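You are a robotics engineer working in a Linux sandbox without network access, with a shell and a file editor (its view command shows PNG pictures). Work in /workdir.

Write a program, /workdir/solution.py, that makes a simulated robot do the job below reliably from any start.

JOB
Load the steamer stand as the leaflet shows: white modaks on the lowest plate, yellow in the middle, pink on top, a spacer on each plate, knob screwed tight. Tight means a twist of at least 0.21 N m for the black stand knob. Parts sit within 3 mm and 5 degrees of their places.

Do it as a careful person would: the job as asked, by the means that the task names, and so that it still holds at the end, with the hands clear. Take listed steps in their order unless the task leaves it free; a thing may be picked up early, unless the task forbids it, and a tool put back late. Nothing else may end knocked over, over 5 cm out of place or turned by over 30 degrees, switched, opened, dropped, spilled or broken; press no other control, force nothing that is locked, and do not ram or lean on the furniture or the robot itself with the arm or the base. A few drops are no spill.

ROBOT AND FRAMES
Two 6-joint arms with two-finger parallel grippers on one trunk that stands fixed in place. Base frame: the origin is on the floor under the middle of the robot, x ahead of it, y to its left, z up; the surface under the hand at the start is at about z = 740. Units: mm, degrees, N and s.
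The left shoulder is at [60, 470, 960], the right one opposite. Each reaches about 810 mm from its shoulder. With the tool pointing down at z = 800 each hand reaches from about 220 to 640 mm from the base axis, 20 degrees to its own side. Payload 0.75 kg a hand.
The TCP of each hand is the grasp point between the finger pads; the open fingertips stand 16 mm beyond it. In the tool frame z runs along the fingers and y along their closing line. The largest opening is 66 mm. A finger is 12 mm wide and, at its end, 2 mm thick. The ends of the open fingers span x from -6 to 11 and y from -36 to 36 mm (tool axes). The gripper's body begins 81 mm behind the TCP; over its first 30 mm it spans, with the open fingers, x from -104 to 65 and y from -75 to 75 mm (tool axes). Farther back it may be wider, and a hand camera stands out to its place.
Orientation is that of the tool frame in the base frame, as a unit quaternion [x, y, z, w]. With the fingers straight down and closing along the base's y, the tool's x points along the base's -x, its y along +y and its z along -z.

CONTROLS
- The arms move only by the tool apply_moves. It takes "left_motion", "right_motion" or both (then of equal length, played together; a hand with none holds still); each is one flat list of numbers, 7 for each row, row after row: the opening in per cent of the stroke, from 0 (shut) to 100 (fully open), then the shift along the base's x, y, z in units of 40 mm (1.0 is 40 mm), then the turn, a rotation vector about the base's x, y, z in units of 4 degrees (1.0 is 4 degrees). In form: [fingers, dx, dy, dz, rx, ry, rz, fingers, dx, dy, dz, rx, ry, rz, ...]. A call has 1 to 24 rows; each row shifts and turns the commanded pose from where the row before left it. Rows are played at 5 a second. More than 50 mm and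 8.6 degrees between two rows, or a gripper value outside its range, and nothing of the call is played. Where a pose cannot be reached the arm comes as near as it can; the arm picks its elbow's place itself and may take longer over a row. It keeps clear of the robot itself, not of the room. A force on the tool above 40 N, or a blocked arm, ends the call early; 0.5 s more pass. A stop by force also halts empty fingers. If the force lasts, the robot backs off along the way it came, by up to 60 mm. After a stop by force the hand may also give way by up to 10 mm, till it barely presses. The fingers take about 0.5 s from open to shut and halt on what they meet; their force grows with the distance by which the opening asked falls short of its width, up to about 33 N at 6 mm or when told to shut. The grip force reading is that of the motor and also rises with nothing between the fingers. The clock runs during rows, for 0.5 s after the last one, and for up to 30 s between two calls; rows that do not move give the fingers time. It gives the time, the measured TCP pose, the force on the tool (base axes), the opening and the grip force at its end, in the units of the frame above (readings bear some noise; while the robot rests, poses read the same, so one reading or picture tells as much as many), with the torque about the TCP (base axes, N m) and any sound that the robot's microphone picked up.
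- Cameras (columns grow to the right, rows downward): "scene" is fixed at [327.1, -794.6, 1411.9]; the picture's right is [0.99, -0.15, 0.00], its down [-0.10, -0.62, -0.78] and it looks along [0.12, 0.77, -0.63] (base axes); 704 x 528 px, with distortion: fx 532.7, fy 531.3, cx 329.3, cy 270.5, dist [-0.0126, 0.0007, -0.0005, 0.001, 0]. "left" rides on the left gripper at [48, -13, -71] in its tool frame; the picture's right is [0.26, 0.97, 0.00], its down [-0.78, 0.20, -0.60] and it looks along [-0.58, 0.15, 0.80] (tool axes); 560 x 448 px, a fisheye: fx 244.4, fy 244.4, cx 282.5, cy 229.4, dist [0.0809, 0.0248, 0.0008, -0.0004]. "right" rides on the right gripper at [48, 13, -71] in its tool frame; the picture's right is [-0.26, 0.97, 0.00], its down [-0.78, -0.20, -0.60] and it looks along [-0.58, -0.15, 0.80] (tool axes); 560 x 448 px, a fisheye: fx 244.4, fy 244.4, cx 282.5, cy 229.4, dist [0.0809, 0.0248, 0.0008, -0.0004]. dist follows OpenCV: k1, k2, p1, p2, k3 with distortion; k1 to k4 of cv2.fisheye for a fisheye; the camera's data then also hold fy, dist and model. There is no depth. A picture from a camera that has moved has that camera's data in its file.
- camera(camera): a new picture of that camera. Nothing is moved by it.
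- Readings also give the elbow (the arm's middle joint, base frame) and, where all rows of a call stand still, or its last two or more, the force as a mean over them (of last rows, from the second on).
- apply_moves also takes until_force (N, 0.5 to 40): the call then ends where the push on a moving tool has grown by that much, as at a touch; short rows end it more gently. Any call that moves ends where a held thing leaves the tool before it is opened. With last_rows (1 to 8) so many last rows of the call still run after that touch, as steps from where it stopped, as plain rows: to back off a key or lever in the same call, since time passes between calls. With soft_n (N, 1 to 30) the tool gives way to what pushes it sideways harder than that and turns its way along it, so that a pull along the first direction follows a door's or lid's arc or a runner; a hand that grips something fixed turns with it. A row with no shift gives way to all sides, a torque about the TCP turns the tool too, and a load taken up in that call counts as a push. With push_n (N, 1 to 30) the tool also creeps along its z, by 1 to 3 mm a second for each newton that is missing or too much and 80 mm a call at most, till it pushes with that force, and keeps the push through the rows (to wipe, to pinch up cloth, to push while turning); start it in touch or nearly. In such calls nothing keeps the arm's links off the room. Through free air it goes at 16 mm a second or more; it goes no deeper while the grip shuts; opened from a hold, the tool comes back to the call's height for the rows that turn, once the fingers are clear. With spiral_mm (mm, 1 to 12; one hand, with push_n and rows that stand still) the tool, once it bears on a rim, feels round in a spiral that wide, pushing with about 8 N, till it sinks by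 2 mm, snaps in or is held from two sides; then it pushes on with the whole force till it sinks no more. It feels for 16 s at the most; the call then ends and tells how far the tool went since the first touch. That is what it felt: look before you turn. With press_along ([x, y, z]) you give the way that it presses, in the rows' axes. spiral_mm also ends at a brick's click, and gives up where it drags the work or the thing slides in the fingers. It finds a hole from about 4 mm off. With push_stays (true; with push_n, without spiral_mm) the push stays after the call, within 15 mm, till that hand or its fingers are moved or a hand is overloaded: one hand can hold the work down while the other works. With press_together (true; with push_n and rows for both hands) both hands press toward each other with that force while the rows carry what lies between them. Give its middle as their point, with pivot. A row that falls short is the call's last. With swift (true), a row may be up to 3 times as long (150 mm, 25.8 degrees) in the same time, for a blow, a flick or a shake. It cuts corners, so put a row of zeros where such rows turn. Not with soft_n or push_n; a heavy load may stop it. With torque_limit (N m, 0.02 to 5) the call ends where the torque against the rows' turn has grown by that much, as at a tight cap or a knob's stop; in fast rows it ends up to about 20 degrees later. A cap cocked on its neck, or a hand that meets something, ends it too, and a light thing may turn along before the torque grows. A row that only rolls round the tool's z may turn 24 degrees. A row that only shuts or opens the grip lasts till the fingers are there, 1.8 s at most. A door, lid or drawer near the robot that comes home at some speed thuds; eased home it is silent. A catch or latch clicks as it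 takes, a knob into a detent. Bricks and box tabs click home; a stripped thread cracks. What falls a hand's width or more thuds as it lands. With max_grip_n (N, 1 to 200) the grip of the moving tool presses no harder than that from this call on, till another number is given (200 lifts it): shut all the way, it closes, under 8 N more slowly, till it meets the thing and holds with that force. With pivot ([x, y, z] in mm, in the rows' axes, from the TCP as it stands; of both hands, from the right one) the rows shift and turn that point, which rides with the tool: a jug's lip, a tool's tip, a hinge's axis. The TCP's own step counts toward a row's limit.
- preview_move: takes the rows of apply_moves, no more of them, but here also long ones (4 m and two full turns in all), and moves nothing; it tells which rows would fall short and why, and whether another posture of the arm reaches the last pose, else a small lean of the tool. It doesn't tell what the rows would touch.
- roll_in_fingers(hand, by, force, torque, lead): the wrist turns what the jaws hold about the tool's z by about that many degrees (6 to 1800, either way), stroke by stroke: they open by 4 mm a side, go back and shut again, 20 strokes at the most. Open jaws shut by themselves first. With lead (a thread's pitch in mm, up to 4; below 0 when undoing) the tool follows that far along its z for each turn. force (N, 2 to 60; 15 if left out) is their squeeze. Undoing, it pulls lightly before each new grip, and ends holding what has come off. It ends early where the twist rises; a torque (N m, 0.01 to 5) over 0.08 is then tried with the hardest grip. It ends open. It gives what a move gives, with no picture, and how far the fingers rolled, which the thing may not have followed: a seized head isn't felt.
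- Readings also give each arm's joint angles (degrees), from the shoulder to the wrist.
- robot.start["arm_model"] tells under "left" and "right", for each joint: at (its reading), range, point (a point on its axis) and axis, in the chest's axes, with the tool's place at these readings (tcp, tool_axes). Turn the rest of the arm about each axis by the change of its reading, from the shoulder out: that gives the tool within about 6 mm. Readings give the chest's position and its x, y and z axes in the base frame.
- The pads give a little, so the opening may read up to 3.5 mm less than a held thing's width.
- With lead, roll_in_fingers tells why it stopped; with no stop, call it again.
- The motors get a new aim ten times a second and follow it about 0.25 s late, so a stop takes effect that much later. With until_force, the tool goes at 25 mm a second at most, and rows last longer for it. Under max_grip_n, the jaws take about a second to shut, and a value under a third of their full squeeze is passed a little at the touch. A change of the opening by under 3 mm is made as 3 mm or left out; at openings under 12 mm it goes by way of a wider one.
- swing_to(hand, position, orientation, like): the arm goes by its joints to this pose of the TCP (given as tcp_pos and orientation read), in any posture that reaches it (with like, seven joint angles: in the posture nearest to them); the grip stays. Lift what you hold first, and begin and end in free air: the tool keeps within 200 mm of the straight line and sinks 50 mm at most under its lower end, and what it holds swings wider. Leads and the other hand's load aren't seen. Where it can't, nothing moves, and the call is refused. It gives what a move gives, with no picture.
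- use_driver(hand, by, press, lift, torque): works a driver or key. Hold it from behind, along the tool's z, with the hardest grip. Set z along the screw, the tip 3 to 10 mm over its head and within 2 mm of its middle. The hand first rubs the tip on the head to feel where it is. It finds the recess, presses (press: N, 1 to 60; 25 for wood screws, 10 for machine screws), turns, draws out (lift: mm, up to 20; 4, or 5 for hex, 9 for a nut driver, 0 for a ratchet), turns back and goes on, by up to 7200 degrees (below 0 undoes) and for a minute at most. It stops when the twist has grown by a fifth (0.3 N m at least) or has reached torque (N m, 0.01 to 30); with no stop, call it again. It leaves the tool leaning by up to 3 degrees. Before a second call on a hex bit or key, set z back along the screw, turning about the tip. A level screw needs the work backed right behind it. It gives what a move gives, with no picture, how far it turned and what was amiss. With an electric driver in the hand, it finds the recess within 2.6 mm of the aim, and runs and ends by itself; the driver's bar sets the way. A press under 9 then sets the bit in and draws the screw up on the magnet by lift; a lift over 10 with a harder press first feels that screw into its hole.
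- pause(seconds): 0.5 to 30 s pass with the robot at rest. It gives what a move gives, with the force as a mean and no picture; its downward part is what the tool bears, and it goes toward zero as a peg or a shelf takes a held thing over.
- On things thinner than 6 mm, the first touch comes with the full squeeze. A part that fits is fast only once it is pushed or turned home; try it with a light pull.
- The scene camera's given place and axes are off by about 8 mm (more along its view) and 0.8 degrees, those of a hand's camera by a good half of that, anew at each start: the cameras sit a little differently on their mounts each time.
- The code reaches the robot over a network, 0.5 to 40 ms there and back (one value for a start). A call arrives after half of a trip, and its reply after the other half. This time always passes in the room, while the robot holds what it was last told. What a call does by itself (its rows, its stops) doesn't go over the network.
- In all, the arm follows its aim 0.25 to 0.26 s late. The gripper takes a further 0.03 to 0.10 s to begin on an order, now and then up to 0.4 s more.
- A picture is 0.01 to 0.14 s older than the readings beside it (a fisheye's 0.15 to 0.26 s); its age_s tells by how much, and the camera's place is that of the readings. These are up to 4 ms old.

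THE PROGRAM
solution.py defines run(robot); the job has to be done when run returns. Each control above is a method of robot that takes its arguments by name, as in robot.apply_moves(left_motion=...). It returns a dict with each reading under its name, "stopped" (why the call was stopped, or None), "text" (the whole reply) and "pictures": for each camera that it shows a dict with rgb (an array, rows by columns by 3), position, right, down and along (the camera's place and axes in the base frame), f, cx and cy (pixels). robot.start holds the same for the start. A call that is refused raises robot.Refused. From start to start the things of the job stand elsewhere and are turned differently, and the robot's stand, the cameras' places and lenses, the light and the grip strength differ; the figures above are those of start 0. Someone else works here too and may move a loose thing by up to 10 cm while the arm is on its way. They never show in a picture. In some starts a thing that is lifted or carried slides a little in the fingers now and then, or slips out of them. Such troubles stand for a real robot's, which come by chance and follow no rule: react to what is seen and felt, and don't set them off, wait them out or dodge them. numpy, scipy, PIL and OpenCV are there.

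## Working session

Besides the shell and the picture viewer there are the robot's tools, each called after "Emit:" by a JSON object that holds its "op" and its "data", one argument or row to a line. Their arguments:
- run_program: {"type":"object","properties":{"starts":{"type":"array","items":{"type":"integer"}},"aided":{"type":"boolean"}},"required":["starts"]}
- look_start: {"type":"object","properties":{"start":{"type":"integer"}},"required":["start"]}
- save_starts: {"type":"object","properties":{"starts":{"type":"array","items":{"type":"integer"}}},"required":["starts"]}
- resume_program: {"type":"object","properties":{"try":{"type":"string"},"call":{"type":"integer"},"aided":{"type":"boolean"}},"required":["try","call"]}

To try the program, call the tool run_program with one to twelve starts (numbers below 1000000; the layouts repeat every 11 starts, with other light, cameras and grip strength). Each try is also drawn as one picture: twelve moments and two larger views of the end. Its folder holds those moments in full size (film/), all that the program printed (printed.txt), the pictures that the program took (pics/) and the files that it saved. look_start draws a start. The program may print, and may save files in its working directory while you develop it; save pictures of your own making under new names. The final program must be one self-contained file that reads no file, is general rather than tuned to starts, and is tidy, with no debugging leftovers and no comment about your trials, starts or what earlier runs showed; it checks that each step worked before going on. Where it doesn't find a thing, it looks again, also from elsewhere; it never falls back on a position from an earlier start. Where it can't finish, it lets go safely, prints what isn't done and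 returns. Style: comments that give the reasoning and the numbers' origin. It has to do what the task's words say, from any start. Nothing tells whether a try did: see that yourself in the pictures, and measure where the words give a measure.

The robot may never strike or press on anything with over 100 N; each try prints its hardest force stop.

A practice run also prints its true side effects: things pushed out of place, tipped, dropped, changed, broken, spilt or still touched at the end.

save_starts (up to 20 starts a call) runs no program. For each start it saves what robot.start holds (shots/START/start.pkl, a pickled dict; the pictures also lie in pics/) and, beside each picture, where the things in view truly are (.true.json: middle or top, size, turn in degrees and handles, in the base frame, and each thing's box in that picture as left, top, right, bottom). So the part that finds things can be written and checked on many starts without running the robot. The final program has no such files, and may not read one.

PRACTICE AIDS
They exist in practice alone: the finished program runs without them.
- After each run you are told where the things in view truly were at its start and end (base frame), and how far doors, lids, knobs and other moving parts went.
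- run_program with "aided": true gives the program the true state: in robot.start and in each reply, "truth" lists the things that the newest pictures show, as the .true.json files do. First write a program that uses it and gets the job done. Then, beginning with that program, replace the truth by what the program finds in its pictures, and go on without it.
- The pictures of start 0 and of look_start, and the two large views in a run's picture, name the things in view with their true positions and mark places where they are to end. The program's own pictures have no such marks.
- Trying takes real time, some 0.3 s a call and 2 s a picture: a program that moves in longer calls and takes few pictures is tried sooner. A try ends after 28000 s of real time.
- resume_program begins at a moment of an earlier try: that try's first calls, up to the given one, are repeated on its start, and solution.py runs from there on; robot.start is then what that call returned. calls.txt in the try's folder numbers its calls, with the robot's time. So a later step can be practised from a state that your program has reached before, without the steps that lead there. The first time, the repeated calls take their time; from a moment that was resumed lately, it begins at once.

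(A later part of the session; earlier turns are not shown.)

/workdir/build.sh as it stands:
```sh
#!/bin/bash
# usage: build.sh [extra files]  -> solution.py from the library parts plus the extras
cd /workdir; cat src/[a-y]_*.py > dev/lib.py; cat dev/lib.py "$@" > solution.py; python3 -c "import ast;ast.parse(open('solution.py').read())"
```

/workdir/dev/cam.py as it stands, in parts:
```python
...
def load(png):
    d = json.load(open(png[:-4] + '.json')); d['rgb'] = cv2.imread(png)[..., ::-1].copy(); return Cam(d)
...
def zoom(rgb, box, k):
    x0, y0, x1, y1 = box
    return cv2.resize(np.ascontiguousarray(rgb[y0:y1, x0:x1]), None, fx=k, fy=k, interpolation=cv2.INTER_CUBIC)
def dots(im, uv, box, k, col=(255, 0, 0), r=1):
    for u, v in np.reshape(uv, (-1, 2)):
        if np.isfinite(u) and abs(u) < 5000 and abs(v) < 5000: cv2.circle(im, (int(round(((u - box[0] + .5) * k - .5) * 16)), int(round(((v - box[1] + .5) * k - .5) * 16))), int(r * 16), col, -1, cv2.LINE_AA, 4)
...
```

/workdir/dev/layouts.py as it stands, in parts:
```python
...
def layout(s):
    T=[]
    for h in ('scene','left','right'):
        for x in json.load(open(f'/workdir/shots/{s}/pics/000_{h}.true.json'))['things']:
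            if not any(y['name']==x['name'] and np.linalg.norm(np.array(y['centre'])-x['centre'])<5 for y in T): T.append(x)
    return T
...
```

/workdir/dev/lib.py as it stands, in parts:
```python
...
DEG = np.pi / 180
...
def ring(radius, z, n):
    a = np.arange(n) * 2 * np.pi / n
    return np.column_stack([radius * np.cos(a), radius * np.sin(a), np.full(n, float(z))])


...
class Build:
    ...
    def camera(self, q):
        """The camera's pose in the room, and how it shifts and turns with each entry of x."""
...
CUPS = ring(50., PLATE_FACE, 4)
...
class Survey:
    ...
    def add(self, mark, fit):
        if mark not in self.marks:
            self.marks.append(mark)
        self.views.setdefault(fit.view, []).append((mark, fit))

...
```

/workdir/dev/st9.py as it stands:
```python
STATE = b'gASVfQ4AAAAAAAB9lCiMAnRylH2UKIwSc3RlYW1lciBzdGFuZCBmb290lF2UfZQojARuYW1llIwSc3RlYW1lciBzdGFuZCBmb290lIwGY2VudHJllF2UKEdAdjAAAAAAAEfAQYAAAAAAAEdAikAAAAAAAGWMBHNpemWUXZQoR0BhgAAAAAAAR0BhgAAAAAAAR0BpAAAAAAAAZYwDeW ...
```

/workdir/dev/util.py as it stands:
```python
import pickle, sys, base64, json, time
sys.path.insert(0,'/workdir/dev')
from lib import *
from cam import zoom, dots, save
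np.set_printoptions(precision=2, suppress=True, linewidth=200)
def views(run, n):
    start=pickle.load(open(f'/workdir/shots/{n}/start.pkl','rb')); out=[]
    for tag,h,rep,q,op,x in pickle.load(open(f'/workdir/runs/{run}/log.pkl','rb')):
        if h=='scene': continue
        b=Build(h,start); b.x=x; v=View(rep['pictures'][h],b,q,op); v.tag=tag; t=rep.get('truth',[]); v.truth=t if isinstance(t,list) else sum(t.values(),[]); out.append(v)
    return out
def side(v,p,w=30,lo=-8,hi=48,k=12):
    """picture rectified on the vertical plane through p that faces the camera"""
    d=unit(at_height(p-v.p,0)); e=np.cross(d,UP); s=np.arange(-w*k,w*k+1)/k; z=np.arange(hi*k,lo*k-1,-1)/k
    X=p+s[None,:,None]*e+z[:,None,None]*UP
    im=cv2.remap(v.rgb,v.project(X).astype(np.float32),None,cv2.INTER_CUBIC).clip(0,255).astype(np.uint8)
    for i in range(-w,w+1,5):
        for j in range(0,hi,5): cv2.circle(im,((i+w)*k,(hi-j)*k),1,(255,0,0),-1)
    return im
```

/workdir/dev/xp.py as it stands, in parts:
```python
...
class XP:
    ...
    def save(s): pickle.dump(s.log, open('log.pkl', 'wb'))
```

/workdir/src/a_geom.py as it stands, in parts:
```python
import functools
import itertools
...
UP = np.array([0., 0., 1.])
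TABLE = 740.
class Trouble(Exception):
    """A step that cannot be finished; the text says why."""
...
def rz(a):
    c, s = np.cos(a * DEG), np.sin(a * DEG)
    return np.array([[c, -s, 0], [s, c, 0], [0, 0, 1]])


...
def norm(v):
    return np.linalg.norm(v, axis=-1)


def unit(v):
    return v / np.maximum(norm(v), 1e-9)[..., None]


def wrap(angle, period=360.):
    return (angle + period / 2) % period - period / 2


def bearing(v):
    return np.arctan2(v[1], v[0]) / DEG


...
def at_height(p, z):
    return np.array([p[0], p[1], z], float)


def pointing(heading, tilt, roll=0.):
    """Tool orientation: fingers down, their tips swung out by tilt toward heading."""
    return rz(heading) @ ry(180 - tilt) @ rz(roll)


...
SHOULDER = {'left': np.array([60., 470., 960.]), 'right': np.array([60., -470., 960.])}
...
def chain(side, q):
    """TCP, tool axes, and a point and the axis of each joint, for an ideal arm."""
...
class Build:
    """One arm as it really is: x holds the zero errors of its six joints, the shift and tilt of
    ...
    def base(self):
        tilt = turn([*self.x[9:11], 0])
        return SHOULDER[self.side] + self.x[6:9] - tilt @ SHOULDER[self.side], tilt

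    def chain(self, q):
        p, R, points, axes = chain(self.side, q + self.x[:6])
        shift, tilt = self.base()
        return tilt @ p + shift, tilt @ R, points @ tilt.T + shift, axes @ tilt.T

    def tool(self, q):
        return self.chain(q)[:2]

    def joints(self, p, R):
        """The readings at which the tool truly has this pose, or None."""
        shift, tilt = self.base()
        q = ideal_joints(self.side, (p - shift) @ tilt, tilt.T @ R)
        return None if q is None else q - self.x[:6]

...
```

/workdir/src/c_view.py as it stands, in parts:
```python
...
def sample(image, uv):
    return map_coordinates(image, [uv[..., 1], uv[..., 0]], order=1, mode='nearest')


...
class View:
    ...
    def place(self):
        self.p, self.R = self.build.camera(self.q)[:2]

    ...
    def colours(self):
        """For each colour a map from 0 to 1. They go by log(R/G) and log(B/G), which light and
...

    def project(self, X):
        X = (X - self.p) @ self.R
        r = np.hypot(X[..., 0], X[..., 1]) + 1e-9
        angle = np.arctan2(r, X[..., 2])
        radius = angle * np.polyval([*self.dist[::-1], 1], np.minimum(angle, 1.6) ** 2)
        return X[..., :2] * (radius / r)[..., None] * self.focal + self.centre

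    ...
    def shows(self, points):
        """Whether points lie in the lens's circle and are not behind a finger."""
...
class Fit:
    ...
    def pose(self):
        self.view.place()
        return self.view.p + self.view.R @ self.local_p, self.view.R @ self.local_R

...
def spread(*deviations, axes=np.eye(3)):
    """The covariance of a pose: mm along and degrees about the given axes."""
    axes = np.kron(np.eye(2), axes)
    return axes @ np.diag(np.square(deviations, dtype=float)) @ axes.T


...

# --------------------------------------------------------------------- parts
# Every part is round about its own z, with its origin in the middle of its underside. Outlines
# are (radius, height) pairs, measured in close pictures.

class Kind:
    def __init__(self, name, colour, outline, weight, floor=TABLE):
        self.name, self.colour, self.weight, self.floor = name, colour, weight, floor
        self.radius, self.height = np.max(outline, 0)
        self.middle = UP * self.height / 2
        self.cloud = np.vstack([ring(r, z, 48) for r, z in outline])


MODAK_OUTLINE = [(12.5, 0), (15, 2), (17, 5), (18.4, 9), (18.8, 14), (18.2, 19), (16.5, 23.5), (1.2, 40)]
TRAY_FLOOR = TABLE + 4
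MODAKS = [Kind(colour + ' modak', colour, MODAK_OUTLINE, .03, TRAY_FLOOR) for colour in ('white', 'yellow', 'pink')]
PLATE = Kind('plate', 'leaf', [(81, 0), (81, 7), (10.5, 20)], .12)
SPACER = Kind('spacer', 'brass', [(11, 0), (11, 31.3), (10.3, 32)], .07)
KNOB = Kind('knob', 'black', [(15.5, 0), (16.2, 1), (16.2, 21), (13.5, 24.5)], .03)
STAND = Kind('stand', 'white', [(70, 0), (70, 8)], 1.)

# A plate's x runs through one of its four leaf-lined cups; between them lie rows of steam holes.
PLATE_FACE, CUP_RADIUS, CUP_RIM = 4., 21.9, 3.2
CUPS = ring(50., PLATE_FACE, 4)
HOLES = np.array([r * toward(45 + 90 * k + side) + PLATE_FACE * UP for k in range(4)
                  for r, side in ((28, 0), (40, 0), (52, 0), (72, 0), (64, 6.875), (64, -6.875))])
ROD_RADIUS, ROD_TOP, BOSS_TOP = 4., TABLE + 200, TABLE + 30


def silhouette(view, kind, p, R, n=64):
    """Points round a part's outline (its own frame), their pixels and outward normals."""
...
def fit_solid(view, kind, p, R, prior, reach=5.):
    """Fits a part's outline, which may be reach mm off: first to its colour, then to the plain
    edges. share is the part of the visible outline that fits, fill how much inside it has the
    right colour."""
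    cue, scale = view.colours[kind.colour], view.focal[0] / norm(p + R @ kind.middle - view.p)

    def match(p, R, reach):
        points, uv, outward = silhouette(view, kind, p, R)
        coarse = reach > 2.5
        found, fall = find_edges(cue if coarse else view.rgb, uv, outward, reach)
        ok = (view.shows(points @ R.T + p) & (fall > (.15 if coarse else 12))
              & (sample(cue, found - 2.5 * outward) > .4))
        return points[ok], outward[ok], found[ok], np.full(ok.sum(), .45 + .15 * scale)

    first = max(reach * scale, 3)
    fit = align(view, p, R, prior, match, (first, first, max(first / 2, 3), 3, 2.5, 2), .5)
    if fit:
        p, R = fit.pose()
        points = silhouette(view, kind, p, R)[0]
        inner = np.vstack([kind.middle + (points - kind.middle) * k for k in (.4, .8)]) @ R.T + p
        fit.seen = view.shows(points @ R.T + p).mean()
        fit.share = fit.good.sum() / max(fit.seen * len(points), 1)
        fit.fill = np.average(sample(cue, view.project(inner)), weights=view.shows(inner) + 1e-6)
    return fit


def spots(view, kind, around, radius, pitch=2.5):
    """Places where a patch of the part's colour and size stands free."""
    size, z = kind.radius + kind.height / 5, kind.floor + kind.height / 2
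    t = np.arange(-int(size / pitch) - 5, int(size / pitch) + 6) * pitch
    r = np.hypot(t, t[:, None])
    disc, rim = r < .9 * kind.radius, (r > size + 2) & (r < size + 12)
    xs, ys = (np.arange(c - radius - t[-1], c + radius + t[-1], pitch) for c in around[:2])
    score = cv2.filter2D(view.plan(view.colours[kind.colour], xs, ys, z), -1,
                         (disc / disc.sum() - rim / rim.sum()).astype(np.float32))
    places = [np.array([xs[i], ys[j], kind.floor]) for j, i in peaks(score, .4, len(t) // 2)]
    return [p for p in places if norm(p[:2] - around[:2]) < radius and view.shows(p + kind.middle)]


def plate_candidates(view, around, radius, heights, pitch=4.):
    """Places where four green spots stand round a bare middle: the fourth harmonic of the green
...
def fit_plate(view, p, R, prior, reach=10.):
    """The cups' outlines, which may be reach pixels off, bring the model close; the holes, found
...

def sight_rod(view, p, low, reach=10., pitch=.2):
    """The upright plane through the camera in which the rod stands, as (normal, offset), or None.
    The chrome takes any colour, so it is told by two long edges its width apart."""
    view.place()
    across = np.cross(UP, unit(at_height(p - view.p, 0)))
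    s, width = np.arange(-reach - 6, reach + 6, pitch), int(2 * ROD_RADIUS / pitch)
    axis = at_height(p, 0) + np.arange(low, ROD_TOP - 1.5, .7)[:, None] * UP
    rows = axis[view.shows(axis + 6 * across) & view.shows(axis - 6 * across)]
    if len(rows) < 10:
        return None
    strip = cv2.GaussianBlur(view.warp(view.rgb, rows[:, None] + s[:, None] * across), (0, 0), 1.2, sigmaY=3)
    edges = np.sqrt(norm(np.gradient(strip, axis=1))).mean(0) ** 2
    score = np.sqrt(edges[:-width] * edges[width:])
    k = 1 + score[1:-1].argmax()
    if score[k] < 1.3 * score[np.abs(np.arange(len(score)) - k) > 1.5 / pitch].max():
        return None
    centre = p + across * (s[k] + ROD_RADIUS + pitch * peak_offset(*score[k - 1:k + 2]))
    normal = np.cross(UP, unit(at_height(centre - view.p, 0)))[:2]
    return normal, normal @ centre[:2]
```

View /workdir/v/m.png

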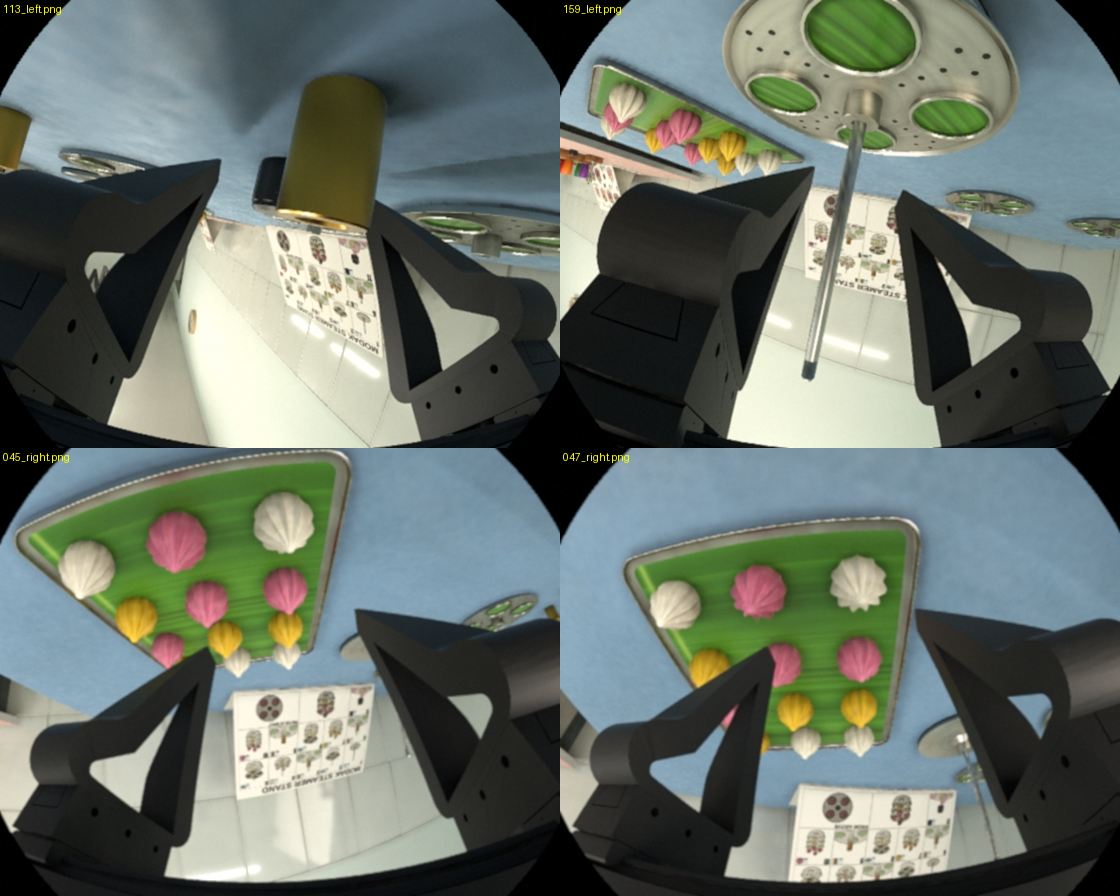

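```bash
cd /workdir; cat > src/e_plan.py <<'E'


# ------------------------------------------------------------------ planning
# Obstacles are upright columns (x, y, radius, top); the hand is a cloud of points.

def box_points(x, y, z, pitch=12.):
    """Points on the faces of a box, given by its three spans."""
    axes = [np.linspace(low, high, int(np.ceil((high - low) / pitch)) + 1) for low, high in (x, y, z)]
    grid = np.stack(np.meshgrid(*axes), -1).reshape(-1, 3)
    return grid[np.any((grid == grid.min(0)) | (grid == grid.max(0)), 1)]


def finger_points():
    """The finger on the +y side with the jaws shut: a wedge that widens and thickens from its tip."""
    points = []
    for back in (0, 5, 10, 16, 23, 31, 40, 50, 60, 70, 82, 94):
        across = np.linspace(max(-2.5 - .35 * back, -30), 9 + .22 * back, 2 + back // 14)
        points += [(x, y, 16 - back) for x in across
                   for y in np.linspace(.1 * back, min(2.5 + .42 * back, 27), 2 + back // 40)]
    return np.array(points)


def hand_points(side):
    """Rail, motor, wrist, the housing on the -x side and the fisheye on its stalk (tool frame)."""
    y = -13 if side == 'left' else 13
    return np.vstack([box_points((-21, 21), (-76, 76), (-105, -80)),
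                      box_points((-32, 24), (-21, 21), (-146, -105), 15),
                      box_points((-33, 33), (-33, 33), (-230, -146), 22),
                      box_points((-106, -32), (-22, 22), (-146, -101), 15),
                      box_points((43, 66), (y - 13, y + 13), (-100, -77)),
                      box_points((20, 40), (y - 6, y + 6), (-106, -88))])


FINGER, HANDS = finger_points(), {side: hand_points(side) for side in SHOULDER}
TRUNK_FRONT, TRUNK_TOP = 215., 855.   # the robot's own base beside the table, with 15 mm to spare


def hand_shape(side, opening, carried=()):
    finger = FINGER + [0, opening / 2, 0]
    return np.vstack([HANDS[side], finger, finger * [1, -1, 1], np.reshape(carried, (-1, 3))])


def gap(points, columns):
    """The least distance from the points to the columns and the robot's base, up to 40 mm."""
    least = np.maximum(points[:, 0] - TRUNK_FRONT, points[:, 2] - TRUNK_TOP).min()
    columns = np.reshape(columns, (-1, 4))
    low, high, reach = points.min(0), points.max(0), columns[:, 2:3] + 40
    near = columns[np.all((columns[:, :2] + reach > low[:2]) & (columns[:, :2] - reach < high[:2]), 1)
                   & (columns[:, 3] + 40 > low[2])]
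    if len(near):
        x, y, z = points[points[:, 2] < near[:, 3].max() + 40].T[:, :, None]
        out, over = np.hypot(x - near[:, 0], y - near[:, 1]) - near[:, 2], z - near[:, 3]
        least = np.where((out > 0) & (over > 0), np.hypot(out, over), np.maximum(out, over)).min(initial=least)
    return min(least, 40.)


def strain(q):
    """How bad a posture is: nought for an easy one, one at the edge of what works. Near full
    stretch friction reads as a large force, a straight wrist cannot be steered, and folded up
    the arm meets its own base."""
    if q is None:
        return np.inf
    excess = [(60 - q[2]) / 24, (q[2] - 130) / 18, (q[1] - 60) / 9.5, (28 - q[4]) / 19, (q[4] - 108) / 14,
              (abs(q[3]) - 145) / 23, (abs(q[5]) - 145) / 23]
    return max(0, *excess) ** 2


def hardship(arm, p, R, rise, shape, columns):
    """How bad it is to come straight down by rise to a pose: one is the edge of what works, be
    it by strain or by coming within 4 mm of something."""
    cost = max(strain(arm.build.joints(p + z * UP, R)) for z in np.linspace(0, rise, 2 + int(rise / 70)))
    return cost if cost > 1 else cost + (max(0, 16 - gap(shape @ R.T + p, columns)) / 12) ** 2


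def route(arm, goal, columns, shape, margin=22.):
    """Joint waypoints to the goal that keep hand and forearm clear: the shortest way through
    places above the start and the goal and through postures with the arm drawn in."""
    def room(q):
        p, R, points, axes = arm.build.chain(q)
        forearm = np.linspace(points[2], points[3], 12)[:, None] + np.outer([-30, 0, 30], axes[1]) - 40 * UP
        cloud = np.vstack([shape @ R.T + p, *forearm])
        return min(gap(cloud, columns), cloud[:, 2].min() - TABLE)

    def lifted(q):
        """Postures above q, drawn in toward the shoulder where the arm is too short."""
        p, R = arm.build.tool(q)
        inward = unit(at_height(SHOULDER[arm.side] - p, 0))
        for z in (830, 900, 985, 1030):
            for back in (0, 25, 50, 90) if z > p[2] + 20 else ():
                above = arm.build.joints(at_height(p, z) + back * inward, R)
                if strain(above) < 1.5 and np.abs(above - q).max() < 150:
                    yield above
                    break

    def clear(a, b):
        # Close to its ends the way may be as tight as they are.
        for q in np.linspace(a, b, int(np.abs((b - a) / [1, 1, 1.5, 4, 3, 5]).max()) + 2)[1:]:
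            p = arm.build.tool(q)[0]
            if room(q) < min(margin, *(least - 2 + norm(p - end) / 6 for end, least in ends)):
                return False
        return True

    ends = [(arm.build.tool(q)[0], room(q)) for q in (arm.q, goal)]
    drawn_in = [np.r_[swing, bend, q[3:]] for q in (arm.q, goal) for bend in ((0, 90), (-25, 105))
                for swing in (arm.q[0], goal[0], 0)]
    nodes = [goal, arm.q, *lifted(arm.q), *lifted(goal), *drawn_in]
    length = norm((np.array(nodes)[:, None] - nodes) * [8, 8, 6, 2, 3, 1]) + 10
    queue, reached = [(0., 0., [1, 1])], set()
    while queue:
        _, so_far, way = heapq.heappop(queue)
        if way[-1] in reached or not clear(nodes[way[-2]], nodes[way[-1]]):
            continue
        if way[-1] == 0:
            return [nodes[k] for k in way[1:]]
        reached.add(way[-1])
        for k, more in enumerate(length[way[-1]]):
            heapq.heappush(queue, (so_far + more + length[k, 0], so_far + more, way + [k]))
    raise Trouble(f'the {arm.side} arm finds no free way')
E
sed -i 's/^import functools$/import functools\nimport heapq/' src/a_geom.py; ./build.sh
cat > dev/t21.py <<'E'
from util import *
from layouts import layout
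start=pickle.load(open('/workdir/shots/0/start.pkl','rb'))
class A: pass
a=A(); a.side='right'; a.build=Build('right',start)
G=np.array([3.5,0,10.5]); shape=hand_shape('right',48)
def mod(p): return [[p[0],p[1],19,p[2]+22],[p[0],p[1],12,p[2]+32],[p[0],p[1],5,p[2]+40]]
def best(p,t,cols,rise,shape):
    o=[]
    for h in range(0,360,10):
        R=pointing(h,t); o.append((hardship(a,p+15*UP-R@G,R,rise,shape,cols),h))
    return min(o)
TL=(10,20,25,30,35,40,45)
if sys.argv[1]=='cups':
  for S in ([320,0],[330,20],[315,-20]):
    S=np.r_[S,0.]; b=bearing(S-SHOULDER['right'])
    for yaw in (0,22,45,68):
      print(S,yaw)
      for k in range(4):
        row=[]
        for t in TL:
            w=[]
            for z in (770,874):
                cups=at_height(S,z)+CUPS@rz(b+yaw).T
                cols=[[*S[:2],4,940],[*S[:2],11,z+52]]+sum((mod(c) for j,c in enumerate(cups) if j!=k),[])
                w.append(best(cups[k],t,cols,50,shape))
            row.append('%4.2f/%4d'%(min(max(w)[0],9),wrap(max(w)[1]-b)))
        print('  ',k,*row)
else:
  for s in range(11):
    M=[np.r_[t['centre'][:2],744.] for t in layout(s) if 'modak' in t['name']]; print(s,len(M))
    for p in sorted(M,key=lambda p:norm(p-SHOULDER['right']))[::len(M)-1]:
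        cols=sum((mod(c) for c in M if c is not p),[]); b=bearing(p-SHOULDER['right'])
        print('  %4.0f'%norm((p-SHOULDER['right'])[:2]),*['%4.2f/%4d'%(min(c,9),wrap(h-b)) for c,h in (best(p,t,cols,50,hand_shape('right',54)) for t in TL)])
E
cd dev; python3 t21.py cups; python3 t21.py tray
```

```text
[320.   0.   0.] 0
   0 1.16/  88 1.27/  88 1.28/  -1 1.52/  88 1.73/  88 1.19/  -1 1.07/   8
   1 0.33/ -41 1.18/ 138 1.28/  88 1.29/-111 1.56/  88 1.03/-101 1.02/ 108
   2 0.33/  48 0.13/  48 0.10/  48 0.07/  48 0.04/  48 0.00/  48 0.00/  48
   3 0.47/  38 0.07/  38 0.05/  38 0.04/  38 0.00/  68 0.00/  48 0.00/  48
[320.   0.   0.] 22
   0 1.08/ -91 1.40/ -91 1.51/  18 1.60/   8 1.03/  88 1.15/  88 1.60/   8
   1 1.02/ -51 1.01/ 168 1.38/ 148 1.57/  98 1.08/  -1 1.05/-111 1.28/  -1
   2 0.21/  68 0.19/  68 0.13/  78 0.06/  78 0.00/  38 0.00/  38 0.00/  28
   3 0.40/  68 0.11/  58 0.03/  58 0.02/  58 0.01/  58 0.01/  68 0.00/  68
[320.   0.   0.] 45
   0 0.86/ -91 1.03/ -81 1.03/  98 1.17/ -91 1.48/ -91 1.21/   8 1.35/   8
   1 1.01/ -91 1.63/ 148 1.43/  28 1.08/ 148 1.22/ 138 1.35/  -1 1.26/  -1
   2 0.19/  -1 0.15/  98 0.05/  98 0.02/  98 0.00/  38 0.00/  38 0.00/  28
   3 0.68/  88 0.49/  78 0.31/  78 0.37/ -31 0.43/  68 0.47/  68 0.52/  68
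[320.   0.   0.] 68
   0 0.47/ -61 1.21/ 118 1.27/  68 1.22/ 108 1.54/  68 1.35/  -1 1.36/  -1
   1 0.33/ -71 0.07/  28 0.38/  38 0.78/  48 0.50/  48 0.53/  48 0.71/  48
   2 0.33/  18 0.12/  18 0.09/  18 0.10/  18 0.00/  48 0.00/  28 0.00/  28
   3 1.40/-101 1.02/ -91 1.11/ -91 1.23/ -91 1.40/ -91 1.25/  -1 1.18/  78
[330.  20.   0.] 0
   0 9.00/ -61 1.12/  68 1.29/  -1 1.56/  -1 1.79/  -1 1.82/  78 1.21/ -71
   1 0.32/ -41 1.56/ 118 1.04/ 108 1.55/ 108 1.63/  88 1.06/ -91 1.29/  -1
   2 0.32/  48 0.13/  48 0.10/  48 0.07/  48 0.04/  48 0.00/  38 0.00/  38
   3 0.48/  38 0.06/  38 0.04/  38 0.04/  38 0.00/  68 0.00/  48 0.00/  48
[330.  20.   0.] 22
   0 2.75/  -1 1.24/ -71 1.49/  78 1.28/  78 1.13/  78 1.04/  78 1.32/ -71
   1 0.80/ -21 1.53/ 138 1.73/  98 1.26/ 118 1.78/  98 1.24/-101 1.36/ 108
   2 0.21/  68 0.12/ -31 0.13/  78 0.06/  78 0.00/  38 0.00/  38 0.00/  28
   3 0.72/  68 0.19/ -51 0.22/ -61 0.11/  58 0.04/  58 0.01/  58 0.01/  58
[330.  20.   0.] 45
   0 1.21/  -1 1.54/ -71 1.51/ -71 1.43/  58 1.57/  58 1.52/  58 1.45/   8
   1 0.31/ -91 0.86/  18 0.68/  18 1.08/  28 1.08/  -1 1.27/  38 1.24/  38
   2 0.19/  -1 0.15/  98 0.05/  98 0.05/  98 0.00/  38 0.00/  38 0.00/  28
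   3 1.20/  -1 1.33/  78 1.10/  68 0.70/  68 0.60/ -31 0.83/ -61 0.86/ -61
[330.  20.   0.] 68
   0 0.70/  38 1.20/  98 1.26/  68 1.51/  68 1.52/  68 1.10/  -1 1.37/  -1
   1 0.34/ -71 0.07/  28 0.31/  38 0.23/  38 0.24/  38 0.17/  38 0.19/  38
   2 0.34/  18 0.12/  18 0.09/  18 0.07/  18 0.00/  48 0.00/  28 0.00/  28
   3 2.73/  -1 1.02/  68 1.26/ -21 1.51/ -21 1.54/ -21 1.54/ -81 1.53/ -81
[315. -20.   0.] 0
   0 1.29/ 129 1.47/   0 1.01/  99 1.38/  99 1.95/  99 1.55/   0 1.77/   0
   1 0.71/ -50 1.47/  89 1.21/  89 1.44/  89 1.10/   0 1.41/   0 1.28/ 119
   2 0.37/  49 0.11/  49 0.08/  49 0.05/  49 0.04/  49 0.00/  49 0.00/  49
   3 0.39/ 139 0.08/  39 0.06/  39 0.04/  39 0.00/  69 0.00/  49 0.00/  49
[315. -20.   0.] 22
   0 0.79/-110 1.09/-100 1.06/-100 0.92/ -90 1.08/ -90 1.13/   9 1.13/   9
   1 1.08/ -50 1.01/-160 1.45/ 109 1.54/ 159 1.11/-130 1.30/   0 1.18/   0
   2 0.24/  69 0.17/  69 0.14/  69 0.07/  79 0.00/  39 0.00/  39 0.00/  29
   3 0.44/  69 0.09/  59 0.02/  59 0.02/  59 0.01/  59 0.00/  69 0.00/  69
[315. -20.   0.] 45
   0 0.34/ -90 0.74/ -90 1.58/  29 1.11/ 109 1.36/-100 1.38/   9 1.36/   9
   1 1.15/ -80 1.01/ 169 1.01/ 169 1.58/ 119 1.19/-150 1.45/   9 1.07/   9
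   2 0.22/   0 0.18/  99 0.06/  99 0.02/  99 0.00/  39 0.00/  39 0.00/  29
   3 0.27/  89 0.23/  79 0.11/ -40 0.31/  79 0.24/  69 0.23/  79 0.21/  79
[315. -20.   0.] 68
   0 0.51/ -60 1.12/ 139 1.28/ 129 1.05/-110 1.65/  69 1.51/   0 1.08/ 109
   1 0.31/ -70 0.26/  29 0.38/  39 0.83/  49 0.53/  49 0.55/  49 0.73/  49
   2 0.29/  19 0.06/ 119 0.05/ 119 0.16/ 119 0.00/  49 0.00/  29 0.00/  29
   3 0.82/ 109 1.09/  99 1.15/  99 0.94/  89 0.81/  89 0.96/ -30 1.20/ -40
0 9
   329 0.00/  64 0.00/  74 0.00/  74 0.00/  74 0.00/  74 0.01/  84 0.06/  84
   544 0.00/ -25 0.00/ -25 0.00/ -25 0.00/  84 0.00/  84 0.00/  84 0.00/  84
1 9
   386 0.00/  28 0.00/  58 0.00/  58 0.00/  48 0.00/  48 0.00/  48 0.00/  68
   619 0.79/  -4 0.00/ -14 0.00/ -14 0.00/ -14 0.00/ -34 0.03/ -24 0.07/ -24
2 9
   392 0.00/  23 0.00/  53 0.00/  53 0.00/  53 0.00/  43 0.00/  43 0.00/  63
   637 9.00/ -16 0.20/  -6 0.01/ -16 0.00/ -16 0.00/ -36 0.00/ -26 0.01/ -26
3 9
   401 0.00/ -24 0.00/  55 0.00/  55 0.00/  45 0.00/  45 0.00/  45 0.00/  55
   623 1.05/   0 0.01/  10 0.00/  10 0.00/  10 0.00/  30 0.00/  30 0.00/  30
4 9
   431 0.00/ -10 0.00/  49 0.00/  49 0.00/  49 0.00/  49 0.00/  39 0.00/  39
   677 9.00/ -19 9.00/ -19 1.11/   0 0.37/  -9 0.09/  -9 0.01/ -19 0.01/ -29
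5 9
   440 0.00/ -19 0.00/  40 0.00/  50 0.00/  50 0.00/  40 0.00/  40 0.00/  40
   698 9.00/ -22 9.00/ -22 9.00/ -22 1.49/  -2 0.78/ -12 0.37/ -22 0.16/ -22
6 9
   431 0.00/  -6 0.00/  43 0.00/  53 0.00/  43 0.00/  43 0.00/  43 0.00/  43
   667 9.00/ -18 1.91/   1 0.56/  -8 0.12/  -8 0.01/ -18 0.00/ -28 0.00/ -28
7 9
   338 0.00/  87 0.00/  97 0.00/ 107 0.00/ 107 0.00/ -92 0.00/ -92 0.03/ -92
   596 0.09/   0 0.00/   9 0.00/  49 0.00/  49 0.00/  49 0.00/  59 0.00/ -40
8 9
   380 0.00/  34 0.00/  54 0.00/  54 0.00/  54 0.00/  54 0.00/  54 0.00/  64
   608 0.33/   0 0.00/   9 0.00/   9 0.00/  19 0.00/  29 0.00/  39 0.00/  39
9 9
   401 0.00/  10 0.00/  50 0.00/  50 0.00/  50 0.00/  40 0.00/  40 0.00/  60
   641 9.00/ -20 0.27/ -10 0.02/ -10 0.00/ -20 0.00/ -20 0.00/ -30 0.03/ -30
10 9
   417 0.00/ -14 0.00/  45 0.00/  45 0.00/  45 0.00/  45 0.00/  35 0.00/  45
   666 9.00/ -22 1.73/  -2 0.56/ -12 0.12/ -12 0.02/ -22 0.00/ -22 0.00/ -32
```

```bash
cd /workdir; cat > dev/t22.py <<'E'
from util import *
start=pickle.load(open('/workdir/shots/0/start.pkl','rb'))
class A: pass
a=A(); a.side='right'; a.build=Build('right',start)
G=np.array([3.5,0,10.5]); shape=hand_shape('right',48)
def mod(p): return [[p[0],p[1],19,p[2]+22],[p[0],p[1],12,p[2]+32],[p[0],p[1],5,p[2]+40]]
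def best(p,t,cols,rise,shape):
    o=[]
    for h in range(0,360,6):
        R=pointing(h,t); o.append((hardship(a,p+15*UP-R@G,R,rise,shape,cols),h))
    return min(o)
TL=(-40,-30,-20,-10,0,5,10,15,25,40)
for S in eval(sys.argv[1]):
    S=np.r_[S,0.]; b=bearing(S-SHOULDER['right'])
    for yaw in (15,35,55,75):
      print(S[:2],yaw,'R %.0f L %.0f'%tuple(norm((S-SHOULDER[h])[:2]) for h in ('right','left')))
      for k in range(4):
        if np.cos((yaw+90*k)*DEG)<-.3: continue
        row=[]
        for t in TL:
            w=[]
            for z in (770,874):
                cups=at_height(S,z)+CUPS@rz(b+yaw).T
                cols=[[*S[:2],4,940],[*S[:2],11,z+52]]+(sum((mod(c) for j,c in enumerate(cups) if j!=k and np.cos((yaw+90*j)*DEG)>-.3),[]))
                w.append(best(cups[k],t,cols,46,shape))
            row.append('%3.1f,%3.1f/%4d'%(min(w[0][0],9),min(w[1][0],9),wrap(w[0][1]-b)))
        print('  %4d'%wrap(yaw+90*k),*row)
E
cd dev; python3 t22.py "[[310,-5],[300,-40]]" > ../v/o1.txt & python3 t22.py "[[285,-25]]" > ../v/o2.txt; wait; cat ../v/o1.txt ../v/o2.txt
```

```text
[310.  -5.] 15 R 528 L 537
    15 1.5,1.4/ 178 1.2,0.7/ -85 1.5,0.3/ -79 1.1,0.2/ 172 0.7,2.6/  -7 0.9,1.1/ -13 1.2,0.2/  -1 1.0,0.0/ 100 1.3,0.0/  16 1.3,0.8/  -1
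   105 1.2,0.0/ 178 1.4,0.0/ -43 1.0,0.0/ 178 1.3,0.0/ 178 1.0,0.0/ -43 1.0,0.0/ -73 1.0,0.0/ -73 1.1,0.0/ 172 1.1,0.0/-139 1.2,0.0/ 124
   -75 0.0,0.0/-121 0.0,0.0/-121 0.0,0.0/-121 0.0,0.0/-115 0.0,0.2/ -97 0.6,0.1/  64 0.2,0.0/  58 0.2,0.0/  58 0.0,0.0/  52 0.0,0.0/  58
[310.  -5.] 35 R 528 L 537
    35 1.2,0.4/-169 1.1,0.3/ 178 1.1,0.0/  82 0.6,0.1/  88 0.4,1.5/  10 0.6,0.7/  10 0.7,0.1/ -97 0.8,0.0/ -91 1.2,0.0/  34 1.1,0.5/  10
   -55 0.0,0.0/-103 0.0,0.1/-103 0.0,0.0/-103 0.0,0.0/-103 0.1,0.7/ -79 0.6,0.3/ -79 0.3,0.0/  76 0.1,0.0/  76 0.1,0.0/  70 0.0,0.0/  76
[310.  -5.] 55 R 528 L 537
    55 1.4,0.0/-169 1.1,0.0/  82 1.3,0.0/-169 0.4,0.0/ 106 0.1,0.7/  28 0.6,0.3/  28 0.3,0.0/ -79 1.3,0.0/-121 1.2,0.0/-103 1.3,0.0/  10
   -35 0.2,0.4/-103 0.3,0.4/ -97 0.5,0.0/ -91 0.5,0.1/ -85 0.3,1.5/ -61 0.7,0.7/ -61 0.8,0.1/ 100 0.7,0.0/  94 0.6,0.0/  88 0.3,0.6/  76
[310.  -5.] 75 R 528 L 537
    75 1.4,0.0/ 178 1.4,0.0/ -61 1.1,0.0/ 178 0.5,0.0/ 124 0.9,0.2/ 118 0.7,0.1/ -61 0.3,0.0/ -55 1.1,0.0/ 154 1.1,0.0/ 124 1.3,0.0/  -1
  -105 0.0,0.0/-151 0.0,0.0/-151 0.0,0.0/-151 0.0,0.0/-145 0.0,0.0/-127 0.6,0.0/  34 0.2,0.0/  28 0.1,0.0/ 124 0.0,0.0/  22 0.0,0.0/  28
   -15 1.1,1.1/ -91 1.6,0.8/ -91 1.1,0.3/ -85 1.0,0.2/  76 0.6,2.6/ -37 0.9,1.1/ -37 1.1,0.2/ 106 1.2,0.0/ 100 1.2,0.0/  94 1.1,0.9/  -7
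[300. -40.] 15 R 492 L 564
    15 1.1,1.0/-168 1.0,0.7/ -66 1.2,0.3/  53 0.4,0.0/  71 0.0,0.1/  -6 0.7,0.0/ -12 0.4,0.0/-120 0.3,0.0/-114 0.6,0.1/-102 1.0,0.7/ 107
   105 1.0,0.0/ -36 1.0,0.0/   0 1.0,0.0/ 179 1.4,0.0/ 179 1.0,0.0/-162 1.0,0.0/ -60 1.1,0.0/ 173 1.1,0.0/ 173 1.2,0.0/ 173 1.3,0.0/ 149
   -75 0.0,0.0/-120 0.0,0.0/-120 0.0,0.0/-120 0.0,0.0/-120 0.0,0.0/ -96 0.7,0.0/-102 0.2,0.0/  59 0.2,0.0/  53 0.0,0.0/  53 0.0,0.0/  59
[300. -40.] 35 R 492 L 564
    35 1.1,0.1/ 173 1.0,0.1/ -60 1.1,0.0/ -42 0.2,0.0/  89 0.0,0.1/  11 0.6,0.0/-102 0.3,0.0/ -96 0.2,0.0/ -96 1.2,0.0/  35 1.1,0.1/  -6
   -55 0.0,0.0/-102 0.0,0.0/-102 0.0,0.0/-102 0.0,0.0/ -96 0.0,0.0/ -78 0.6,0.0/  83 0.3,0.0/  77 0.2,0.0/  77 0.0,0.0/  71 0.0,0.0/  77
[300. -40.] 55 R 492 L 564
    55 1.0,0.0/  71 1.2,0.0/  59 1.1,0.0/  35 0.2,0.0/  29 0.1,0.0/  29 0.5,0.0/  29 0.3,0.0/ -78 1.1,0.0/-162 1.1,0.0/-132 1.4,0.0/  11
   -35 0.0,0.1/ -90 0.0,0.1/ -90 0.0,0.0/ -84 0.0,0.0/ -78 0.0,0.1/ -60 0.5,0.0/ -60 0.3,0.0/ 101 0.1,0.0/  95 0.1,0.0/  95 0.0,0.1/  89
[300. -40.] 75 R 492 L 564
    75 1.3,0.0/ 179 1.3,0.0/ -36 1.1,0.0/ 179 1.1,0.0/ 119 0.8,0.0/ 119 0.8,0.0/ -60 0.3,0.0/ -60 1.1,0.0/ 173 1.1,0.0/ 167 1.3,0.0/   0
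  -105 0.0,0.0/-150 0.0,0.0/-144 0.0,0.0/-150 0.0,0.0/-150 0.0,0.0/-126 0.7,0.0/-132 0.2,0.0/  29 0.1,0.0/ 125 0.0,0.0/  23 0.0,0.0/  29
   -15 0.9,1.3/ -84 0.4,0.8/ -84 0.3,0.3/ -72 0.1,0.0/ -60 0.0,0.1/ -36 0.7,0.0/ -42 0.3,0.0/ 119 0.4,0.0/ 113 0.5,0.1/ 107 0.7,0.8/  95
[285. -25.] 15 R 499 L 544
    15 1.3,1.3/-171 1.1,0.8/ 176 1.0,0.2/-171 0.4,0.1/  68 0.0,0.3/  -9 0.7,0.1/-123 0.4,0.0/-117 0.5,0.0/-117 1.1,0.0/ 116 1.1,0.9/ 104
   105 1.1,0.0/-165 1.1,0.0/  26 1.3,0.0/ -75 1.1,0.0/-165 1.3,0.0/-165 1.3,0.0/-165 1.4,0.0/-165 1.4,0.0/-165 1.2,0.0/ 104 1.1,0.0/  14
   -75 0.0,0.0/-123 0.0,0.0/-123 0.0,0.0/-123 0.0,0.0/-117 0.0,0.0/ -99 0.6,0.0/  62 0.3,0.0/  56 0.2,0.0/  56 0.1,0.0/  50 0.0,0.0/  56
[285. -25.] 35 R 499 L 544
    35 1.4,0.1/ 176 1.3,0.2/ -63 1.0,0.0/ -51 0.6,0.0/  -9 0.4,0.1/  14 0.7,0.0/   8 0.7,0.0/ -93 1.1,0.0/ 158 1.0,0.0/-117 1.3,0.2/ 110
   -55 0.0,0.0/-105 0.0,0.0/-105 0.0,0.0/-105 0.0,0.0/ -99 0.0,0.0/ -81 0.5,0.0/ -81 0.3,0.0/  80 0.1,0.0/  74 0.1,0.0/  74 0.0,0.0/  80
[285. -25.] 55 R 499 L 544
    55 1.0,0.0/-165 1.0,0.0/-171 1.1,0.0/  44 1.1,0.0/ 116 1.1,0.0/-165 0.8,0.0/ -81 0.9,0.0/ -69 1.3,0.0/-165 1.0,0.0/ 134 1.0,0.0/  14
   -35 0.1,0.1/ -93 0.0,0.2/ -93 0.0,0.0/ -87 0.0,0.0/ -81 0.0,0.1/ -57 0.7,0.0/ 104 0.2,0.0/  98 0.3,0.0/  92 0.1,0.0/  92 0.1,0.2/  86
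[285. -25.] 75 R 499 L 544
    75 1.0,0.0/-165 1.2,0.0/-171 1.1,0.0/  14 1.0,0.0/-165 1.1,0.0/ -69 0.7,0.0/ -63 1.3,0.0/-165 1.4,0.0/-165 1.3,0.0/-147 1.1,0.0/  14
  -105 0.0,0.0/-147 0.0,0.0/-147 0.0,0.0/-153 0.0,0.0/-147 0.0,0.0/-129 0.6,0.0/ 116 0.3,0.0/ 122 0.2,0.0/  26 0.0,0.0/ 128 0.0,0.0/  32
   -15 1.0,1.3/-171 0.6,0.8/ -87 0.5,0.2/ -75 0.2,0.1/ -63 0.0,0.3/ -39 0.7,0.1/ -39 0.4,0.0/ 116 0.5,0.0/ 116 0.7,0.0/ 104 0.8,0.8/  92
```

```bash
cd /workdir; python3 - <<'E'
import re
s=open('src/c_view.py').read()
a=s.index('# --------------------------------------------------------------------- parts'); b=s.index("# A plate's x runs")
s=s[:a]+'''# --------------------------------------------------------------------- parts
# Every part is round about its own z, with its origin in the middle of its underside. Outlines
# are (radius, height) pairs, measured in close pictures; steps are the columns that cover it.

class Kind:
    def __init__(self, name, colour, outline, steps, floor=TABLE):
        self.name, self.colour, self.steps, self.floor = name, colour, steps, floor
        self.radius, self.height = np.max(outline, 0)
        self.middle = UP * self.height / 2
        self.cloud = np.vstack([ring(r, z, 48) for r, z in outline])
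        self.underside = np.vstack([ring(r, 0, int(r / 2) + 1) for r in np.arange(self.radius, 0, -12)])


ROD_RADIUS, ROD_TOP, BOSS_TOP, TRAY_FLOOR = 4., TABLE + 200, TABLE + 30, TABLE + 4
MODAK_OUTLINE = [(12.5, 0), (15, 2), (17, 5), (18.4, 9), (18.8, 14), (18.2, 19), (16.5, 23.5), (1.2, 40)]
MODAKS = [Kind(colour + ' modak', colour, MODAK_OUTLINE, [(19, 23), (13, 32), (6, 40)], TRAY_FLOOR)
          for colour in ('white', 'yellow', 'pink')]
PLATE = Kind('plate', 'leaf', [(81, 0), (81, 7), (10.5, 20)], [(81, 8), (11, 20)])
SPACER = Kind('spacer', 'brass', [(11, 0), (11, 31.3), (10.3, 32)], [(11, 32)])
KNOB = Kind('knob', 'black', [(15.5, 0), (16.2, 1), (16.2, 21), (13.5, 24.5)], [(17, 25)])
STAND = Kind('stand', 'white', [(70, 0), (70, 8)], [(70, 15), (18, 30), (ROD_RADIUS, 200)])
KINDS = [PLATE, STAND, SPACER, KNOB, *MODAKS]

'''+s[b:]
s=s.replace("""ROD_RADIUS, ROD_TOP, BOSS_TOP = 4., TABLE + 200, TABLE + 30
""","")
old=s[s.index("    if fit:\n        p, R = fit.pose()\n        points = silhouette"):s.index("def spots(")]
s=s.replace(old,'''    if fit:
        p, R = fit.pose()
        points, uv, outward = silhouette(view, kind, p, R)
        inner = np.vstack([kind.middle + (points - kind.middle) * k for k in (.4, .8)]) @ R.T + p
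        shown = view.shows(points @ R.T + p) + 1e-6
        fit.seen, fit.share = shown.mean(), fit.good.sum() / max(shown.sum(), 1)
        fit.fill = np.average(sample(cue, view.project(inner)), weights=view.shows(inner) + 1e-6)
        fit.free = np.average(sample(view.ground(kind), uv + outward * (2.5 + 2 * scale)), weights=shown)
    return fit


''')
s=s.replace('''edges. share is the part of the visible outline that fits, fill how much inside it has the
    right colour."""''','''edges. seen is the part of the outline that is in view, share how much of that fits, free how
    much of it has bare ground outside, and fill how much inside has the right colour."""''')
s=s.replace('''    def project(self, X):''','''    def ground(self, kind):
        """What a loose part stands on: the table, or for a modak the tray's leaf as well."""
        return self.colours['table'] + (kind in MODAKS) * self.colours['leaf']

    def project(self, X):''')
s=s.replace('''def sight_rod(''','''def detect(view, kind, radius=400.):
    """Fits of all parts of a kind that stand free within radius of the place under the camera."""
    if kind is PLATE:
        fits = [fit_plate(view, p, R, spread(20, 20, 2, 1, 1, 10))
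                for p, R in plate_candidates(view, view.p, radius, [TABLE])]
        return [fit for fit in fits if fit and fit.holes >= 8]
    fits = [fit_solid(view, kind, p, np.eye(3), spread(8, 8, 1, .1, .1, .1), 8)
            for p in spots(view, kind, view.p, radius)]
    return [fit for fit in fits if fit and fit.seen > .6 and fit.share > .4 and fit.free > .55
            and fit.fill > (.9 if kind is STAND else .65)]


def sight_rod(''')
open('src/c_view.py','w').write(s)
E
./build.sh; cat > dev/t20.py <<'E'
from util import *
import base64
V=views('009_start0',0)[:20]
exec(open('st9.py').read()); st=pickle.loads(base64.b64decode(STATE))
W=lambda c: rz(.93215)@np.array(c,float)+[-1.77,-.42,0]
T=[(t['name'],W(t['centre'])) for t in sum(st['tr'].values(),[])]+[('knob',np.array([523,335.5,751.])),('stand',W([551,-63,0]))]
for i,v in enumerate(V):
    v.build.x=st[v.build.side]['build']['x']; v.place(); t=time.time(); out=[]; ok=[]
    for kind in KINDS:
        for f in detect(v,kind):
            q=f.pose()[0]; n,c=min(T,key=lambda t:norm(t[1][:2]-q[:2])); e=norm((q-c)[:2])
            if kind.name in n and e<4: ok.append('%s%.1f'%(kind.name[:2],e))
            else: out.append(f'   {kind.name:13s} {q} d {norm(q-v.p):.0f} '+(f'seen {f.seen:.2f} share {f.share:.2f} fill {f.fill:.2f} free {f.free:.2f}' if kind is not PLATE else str(f.holes))+f' | {n} {(q-c)[:2]}')
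    print(i,v.build.side[0],v.tag,'%.2f'%(time.time()-t),*ok)
    for o in out: print(o)
E
cd dev; python3 t20.py
```

```text
0 l high 0.30 sp0.5 sp0.5 kn1.2
   white modak   [607.95 416.64 744.1 ] d 483 seen 1.00 share 0.47 fill 0.99 free 0.57 | steamer plate [-65.08  30.03]
   white modak   [622.07 339.39 744.02] d 496 seen 1.00 share 0.45 fill 0.98 free 0.62 | steamer plate [-50.95 -47.22]
1 l high 0.52 pl0.7 pl1.3 sp0.7 kn0.9
   white modak   [711.88 359.12 744.  ] d 416 seen 0.77 share 0.45 fill 0.99 free 0.59 | steamer plate [ 38.86 -27.49]
2 l high 0.64 pl2.6 pl2.6 kn0.9
   stand         [554.93 -60.16 740.12] d 431 seen 0.80 share 0.65 fill 0.98 free 0.98 | stand [ 4.75 -5.71]
3 l high 0.64 pl0.5 pl2.6 st3.5 sp0.4 sp0.9 sp0.2 kn2.0
   white modak   [682.36  84.77 744.12] d 526 seen 1.00 share 0.62 fill 0.97 free 0.63 | steamer plate [ -5.68 -55.05]
4 l cal 0.62 pl0.2 pl0.5 pl0.2 sp0.6 kn1.2
   stand         [557.91 -59.95 739.6 ] d 410 seen 0.66 share 0.50 fill 1.00 free 1.00 | stand [ 7.73 -5.5 ]
5 l cal 0.42 pl0.3 sp1.5
6 l cal 0.47 pl1.0 pl0.9 sp0.8
7 l cal 0.48 pl1.1 sp1.2 sp1.3 sp1.4 kn2.6
   white modak   [606.27 406.89 744.26] d 446 seen 1.00 share 0.48 fill 0.89 free 0.74 | steamer plate [-66.75  20.28]
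8 l cal 0.33 pl1.6 st3.2 sp1.2
9 l cal 0.38 pl1.1
10 l cal 0.37 pl0.3
   white modak   [691.74 325.08 744.17] d 235 seen 0.83 share 0.43 fill 0.74 free 0.72 | steamer plate [ 18.72 -61.52]
11 r high 0.33 wh2.4 wh1.3 wh3.0 wh3.7 ye3.2 ye2.5 ye3.7 pi2.6 pi2.8
   pink modak    [ 368.48 -363.41  743.99] d 353 seen 1.00 share 0.66 fill 0.98 free 1.00 | white modak [ 20.41 -68.64]
12 r high 0.33 st3.8 wh2.6 wh1.7 ye3.1 ye1.8 ye1.4 ye1.6 pi2.3 pi0.9
13 r high 0.63 pl0.2 pl0.9 st1.6 wh1.5 wh1.4 ye1.5
   white modak   [620.49 117.74 744.06] d 464 seen 0.88 share 0.57 fill 0.96 free 0.64 | steamer plate [-67.55 -22.08]
   white modak   [372.29 129.32 744.  ] d 426 seen 1.00 share 0.45 fill 0.99 free 0.55 | steamer plate [-58.49 -24.32]
   white modak   [487.03 159.22 744.16] d 449 seen 1.00 share 0.48 fill 0.95 free 0.58 | steamer plate [56.25  5.58]
   white modak   [712.81  67.47 744.09] d 488 seen 1.00 share 0.44 fill 0.76 free 0.62 | steamer plate [ 24.77 -72.35]
14 r high 0.49 pl0.5 st3.0 wh1.1 wh1.4 ye1.6 ye1.3 pi1.3
   white modak   [480.41 159.11 744.1 ] d 460 seen 1.00 share 0.48 fill 0.97 free 0.58 | steamer plate [49.63  5.47]
15 r cal 0.50 pl1.5 sp2.6
   spacer        [499.19 406.15 740.6 ] d 461 seen 1.00 share 0.77 fill 0.66 free 1.00 | brass spacer [1.44 4.39]
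   knob          [524.13 341.13 740.45] d 420 seen 1.00 share 0.89 fill 0.96 free 1.00 | knob [1.13 5.63]
   knob          [525.03 342.59 739.67] d 422 seen 1.00 share 0.91 fill 0.96 free 1.00 | knob [2.03 7.09]
16 r cal 0.48 pl0.3 pl0.5 sp2.7 sp2.5 kn2.8
17 r cal 0.54 pl1.3 pl1.2 st2.8 sp1.1 sp2.1 sp3.3 kn2.3
18 r cal 0.43 pl0.8 sp1.3 sp1.0 sp1.0 kn1.2 kn2.1
19 r cal 0.55 pl0.2 pl0.2 sp0.5 sp0.6 wh3.1
```

```bash
cd /workdir; cat > dev/t23.py <<'E'
from util import *
import base64
V=views('009_start0',0)+views('012_start0',0)
exec(open('st9.py').read()); st=pickle.loads(base64.b64decode(STATE))
W=lambda c: rz(.93215)@np.array(c,float)+[-1.77,-.42,0]
for v in V[:27]: v.build.x=st[v.build.side]['build']['x']; v.place()
ims=[]
for i,p in ((2,W([551,-63,740])),(13,W([551,-63,740])),(21,W([551,-63,740])),(26,np.array([353.75,-29.64,740]))):
    v=V[i]; uv=silhouette(v,STAND,p,np.eye(3))[1]; c=uv.mean(0).astype(int); w=int(np.ptp(uv,axis=0).max()/2)+15; box=(max(c[0]-w,0),max(c[1]-w,0),c[0]+w,c[1]+w); k=500/(2*w)
    im=zoom(v.rgb.astype(np.uint8),box,k); dots(im,uv,box,k,r=2); o=np.zeros((502,502,3),np.uint8); o[:im.shape[0],:im.shape[1]]=im; ims.append(o)
save('/workdir/v/m.png',np.vstack([np.hstack(ims[:2]),np.hstack(ims[2:])]))
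E
cd dev; python3 t23.py
```

```text
(no output)
```

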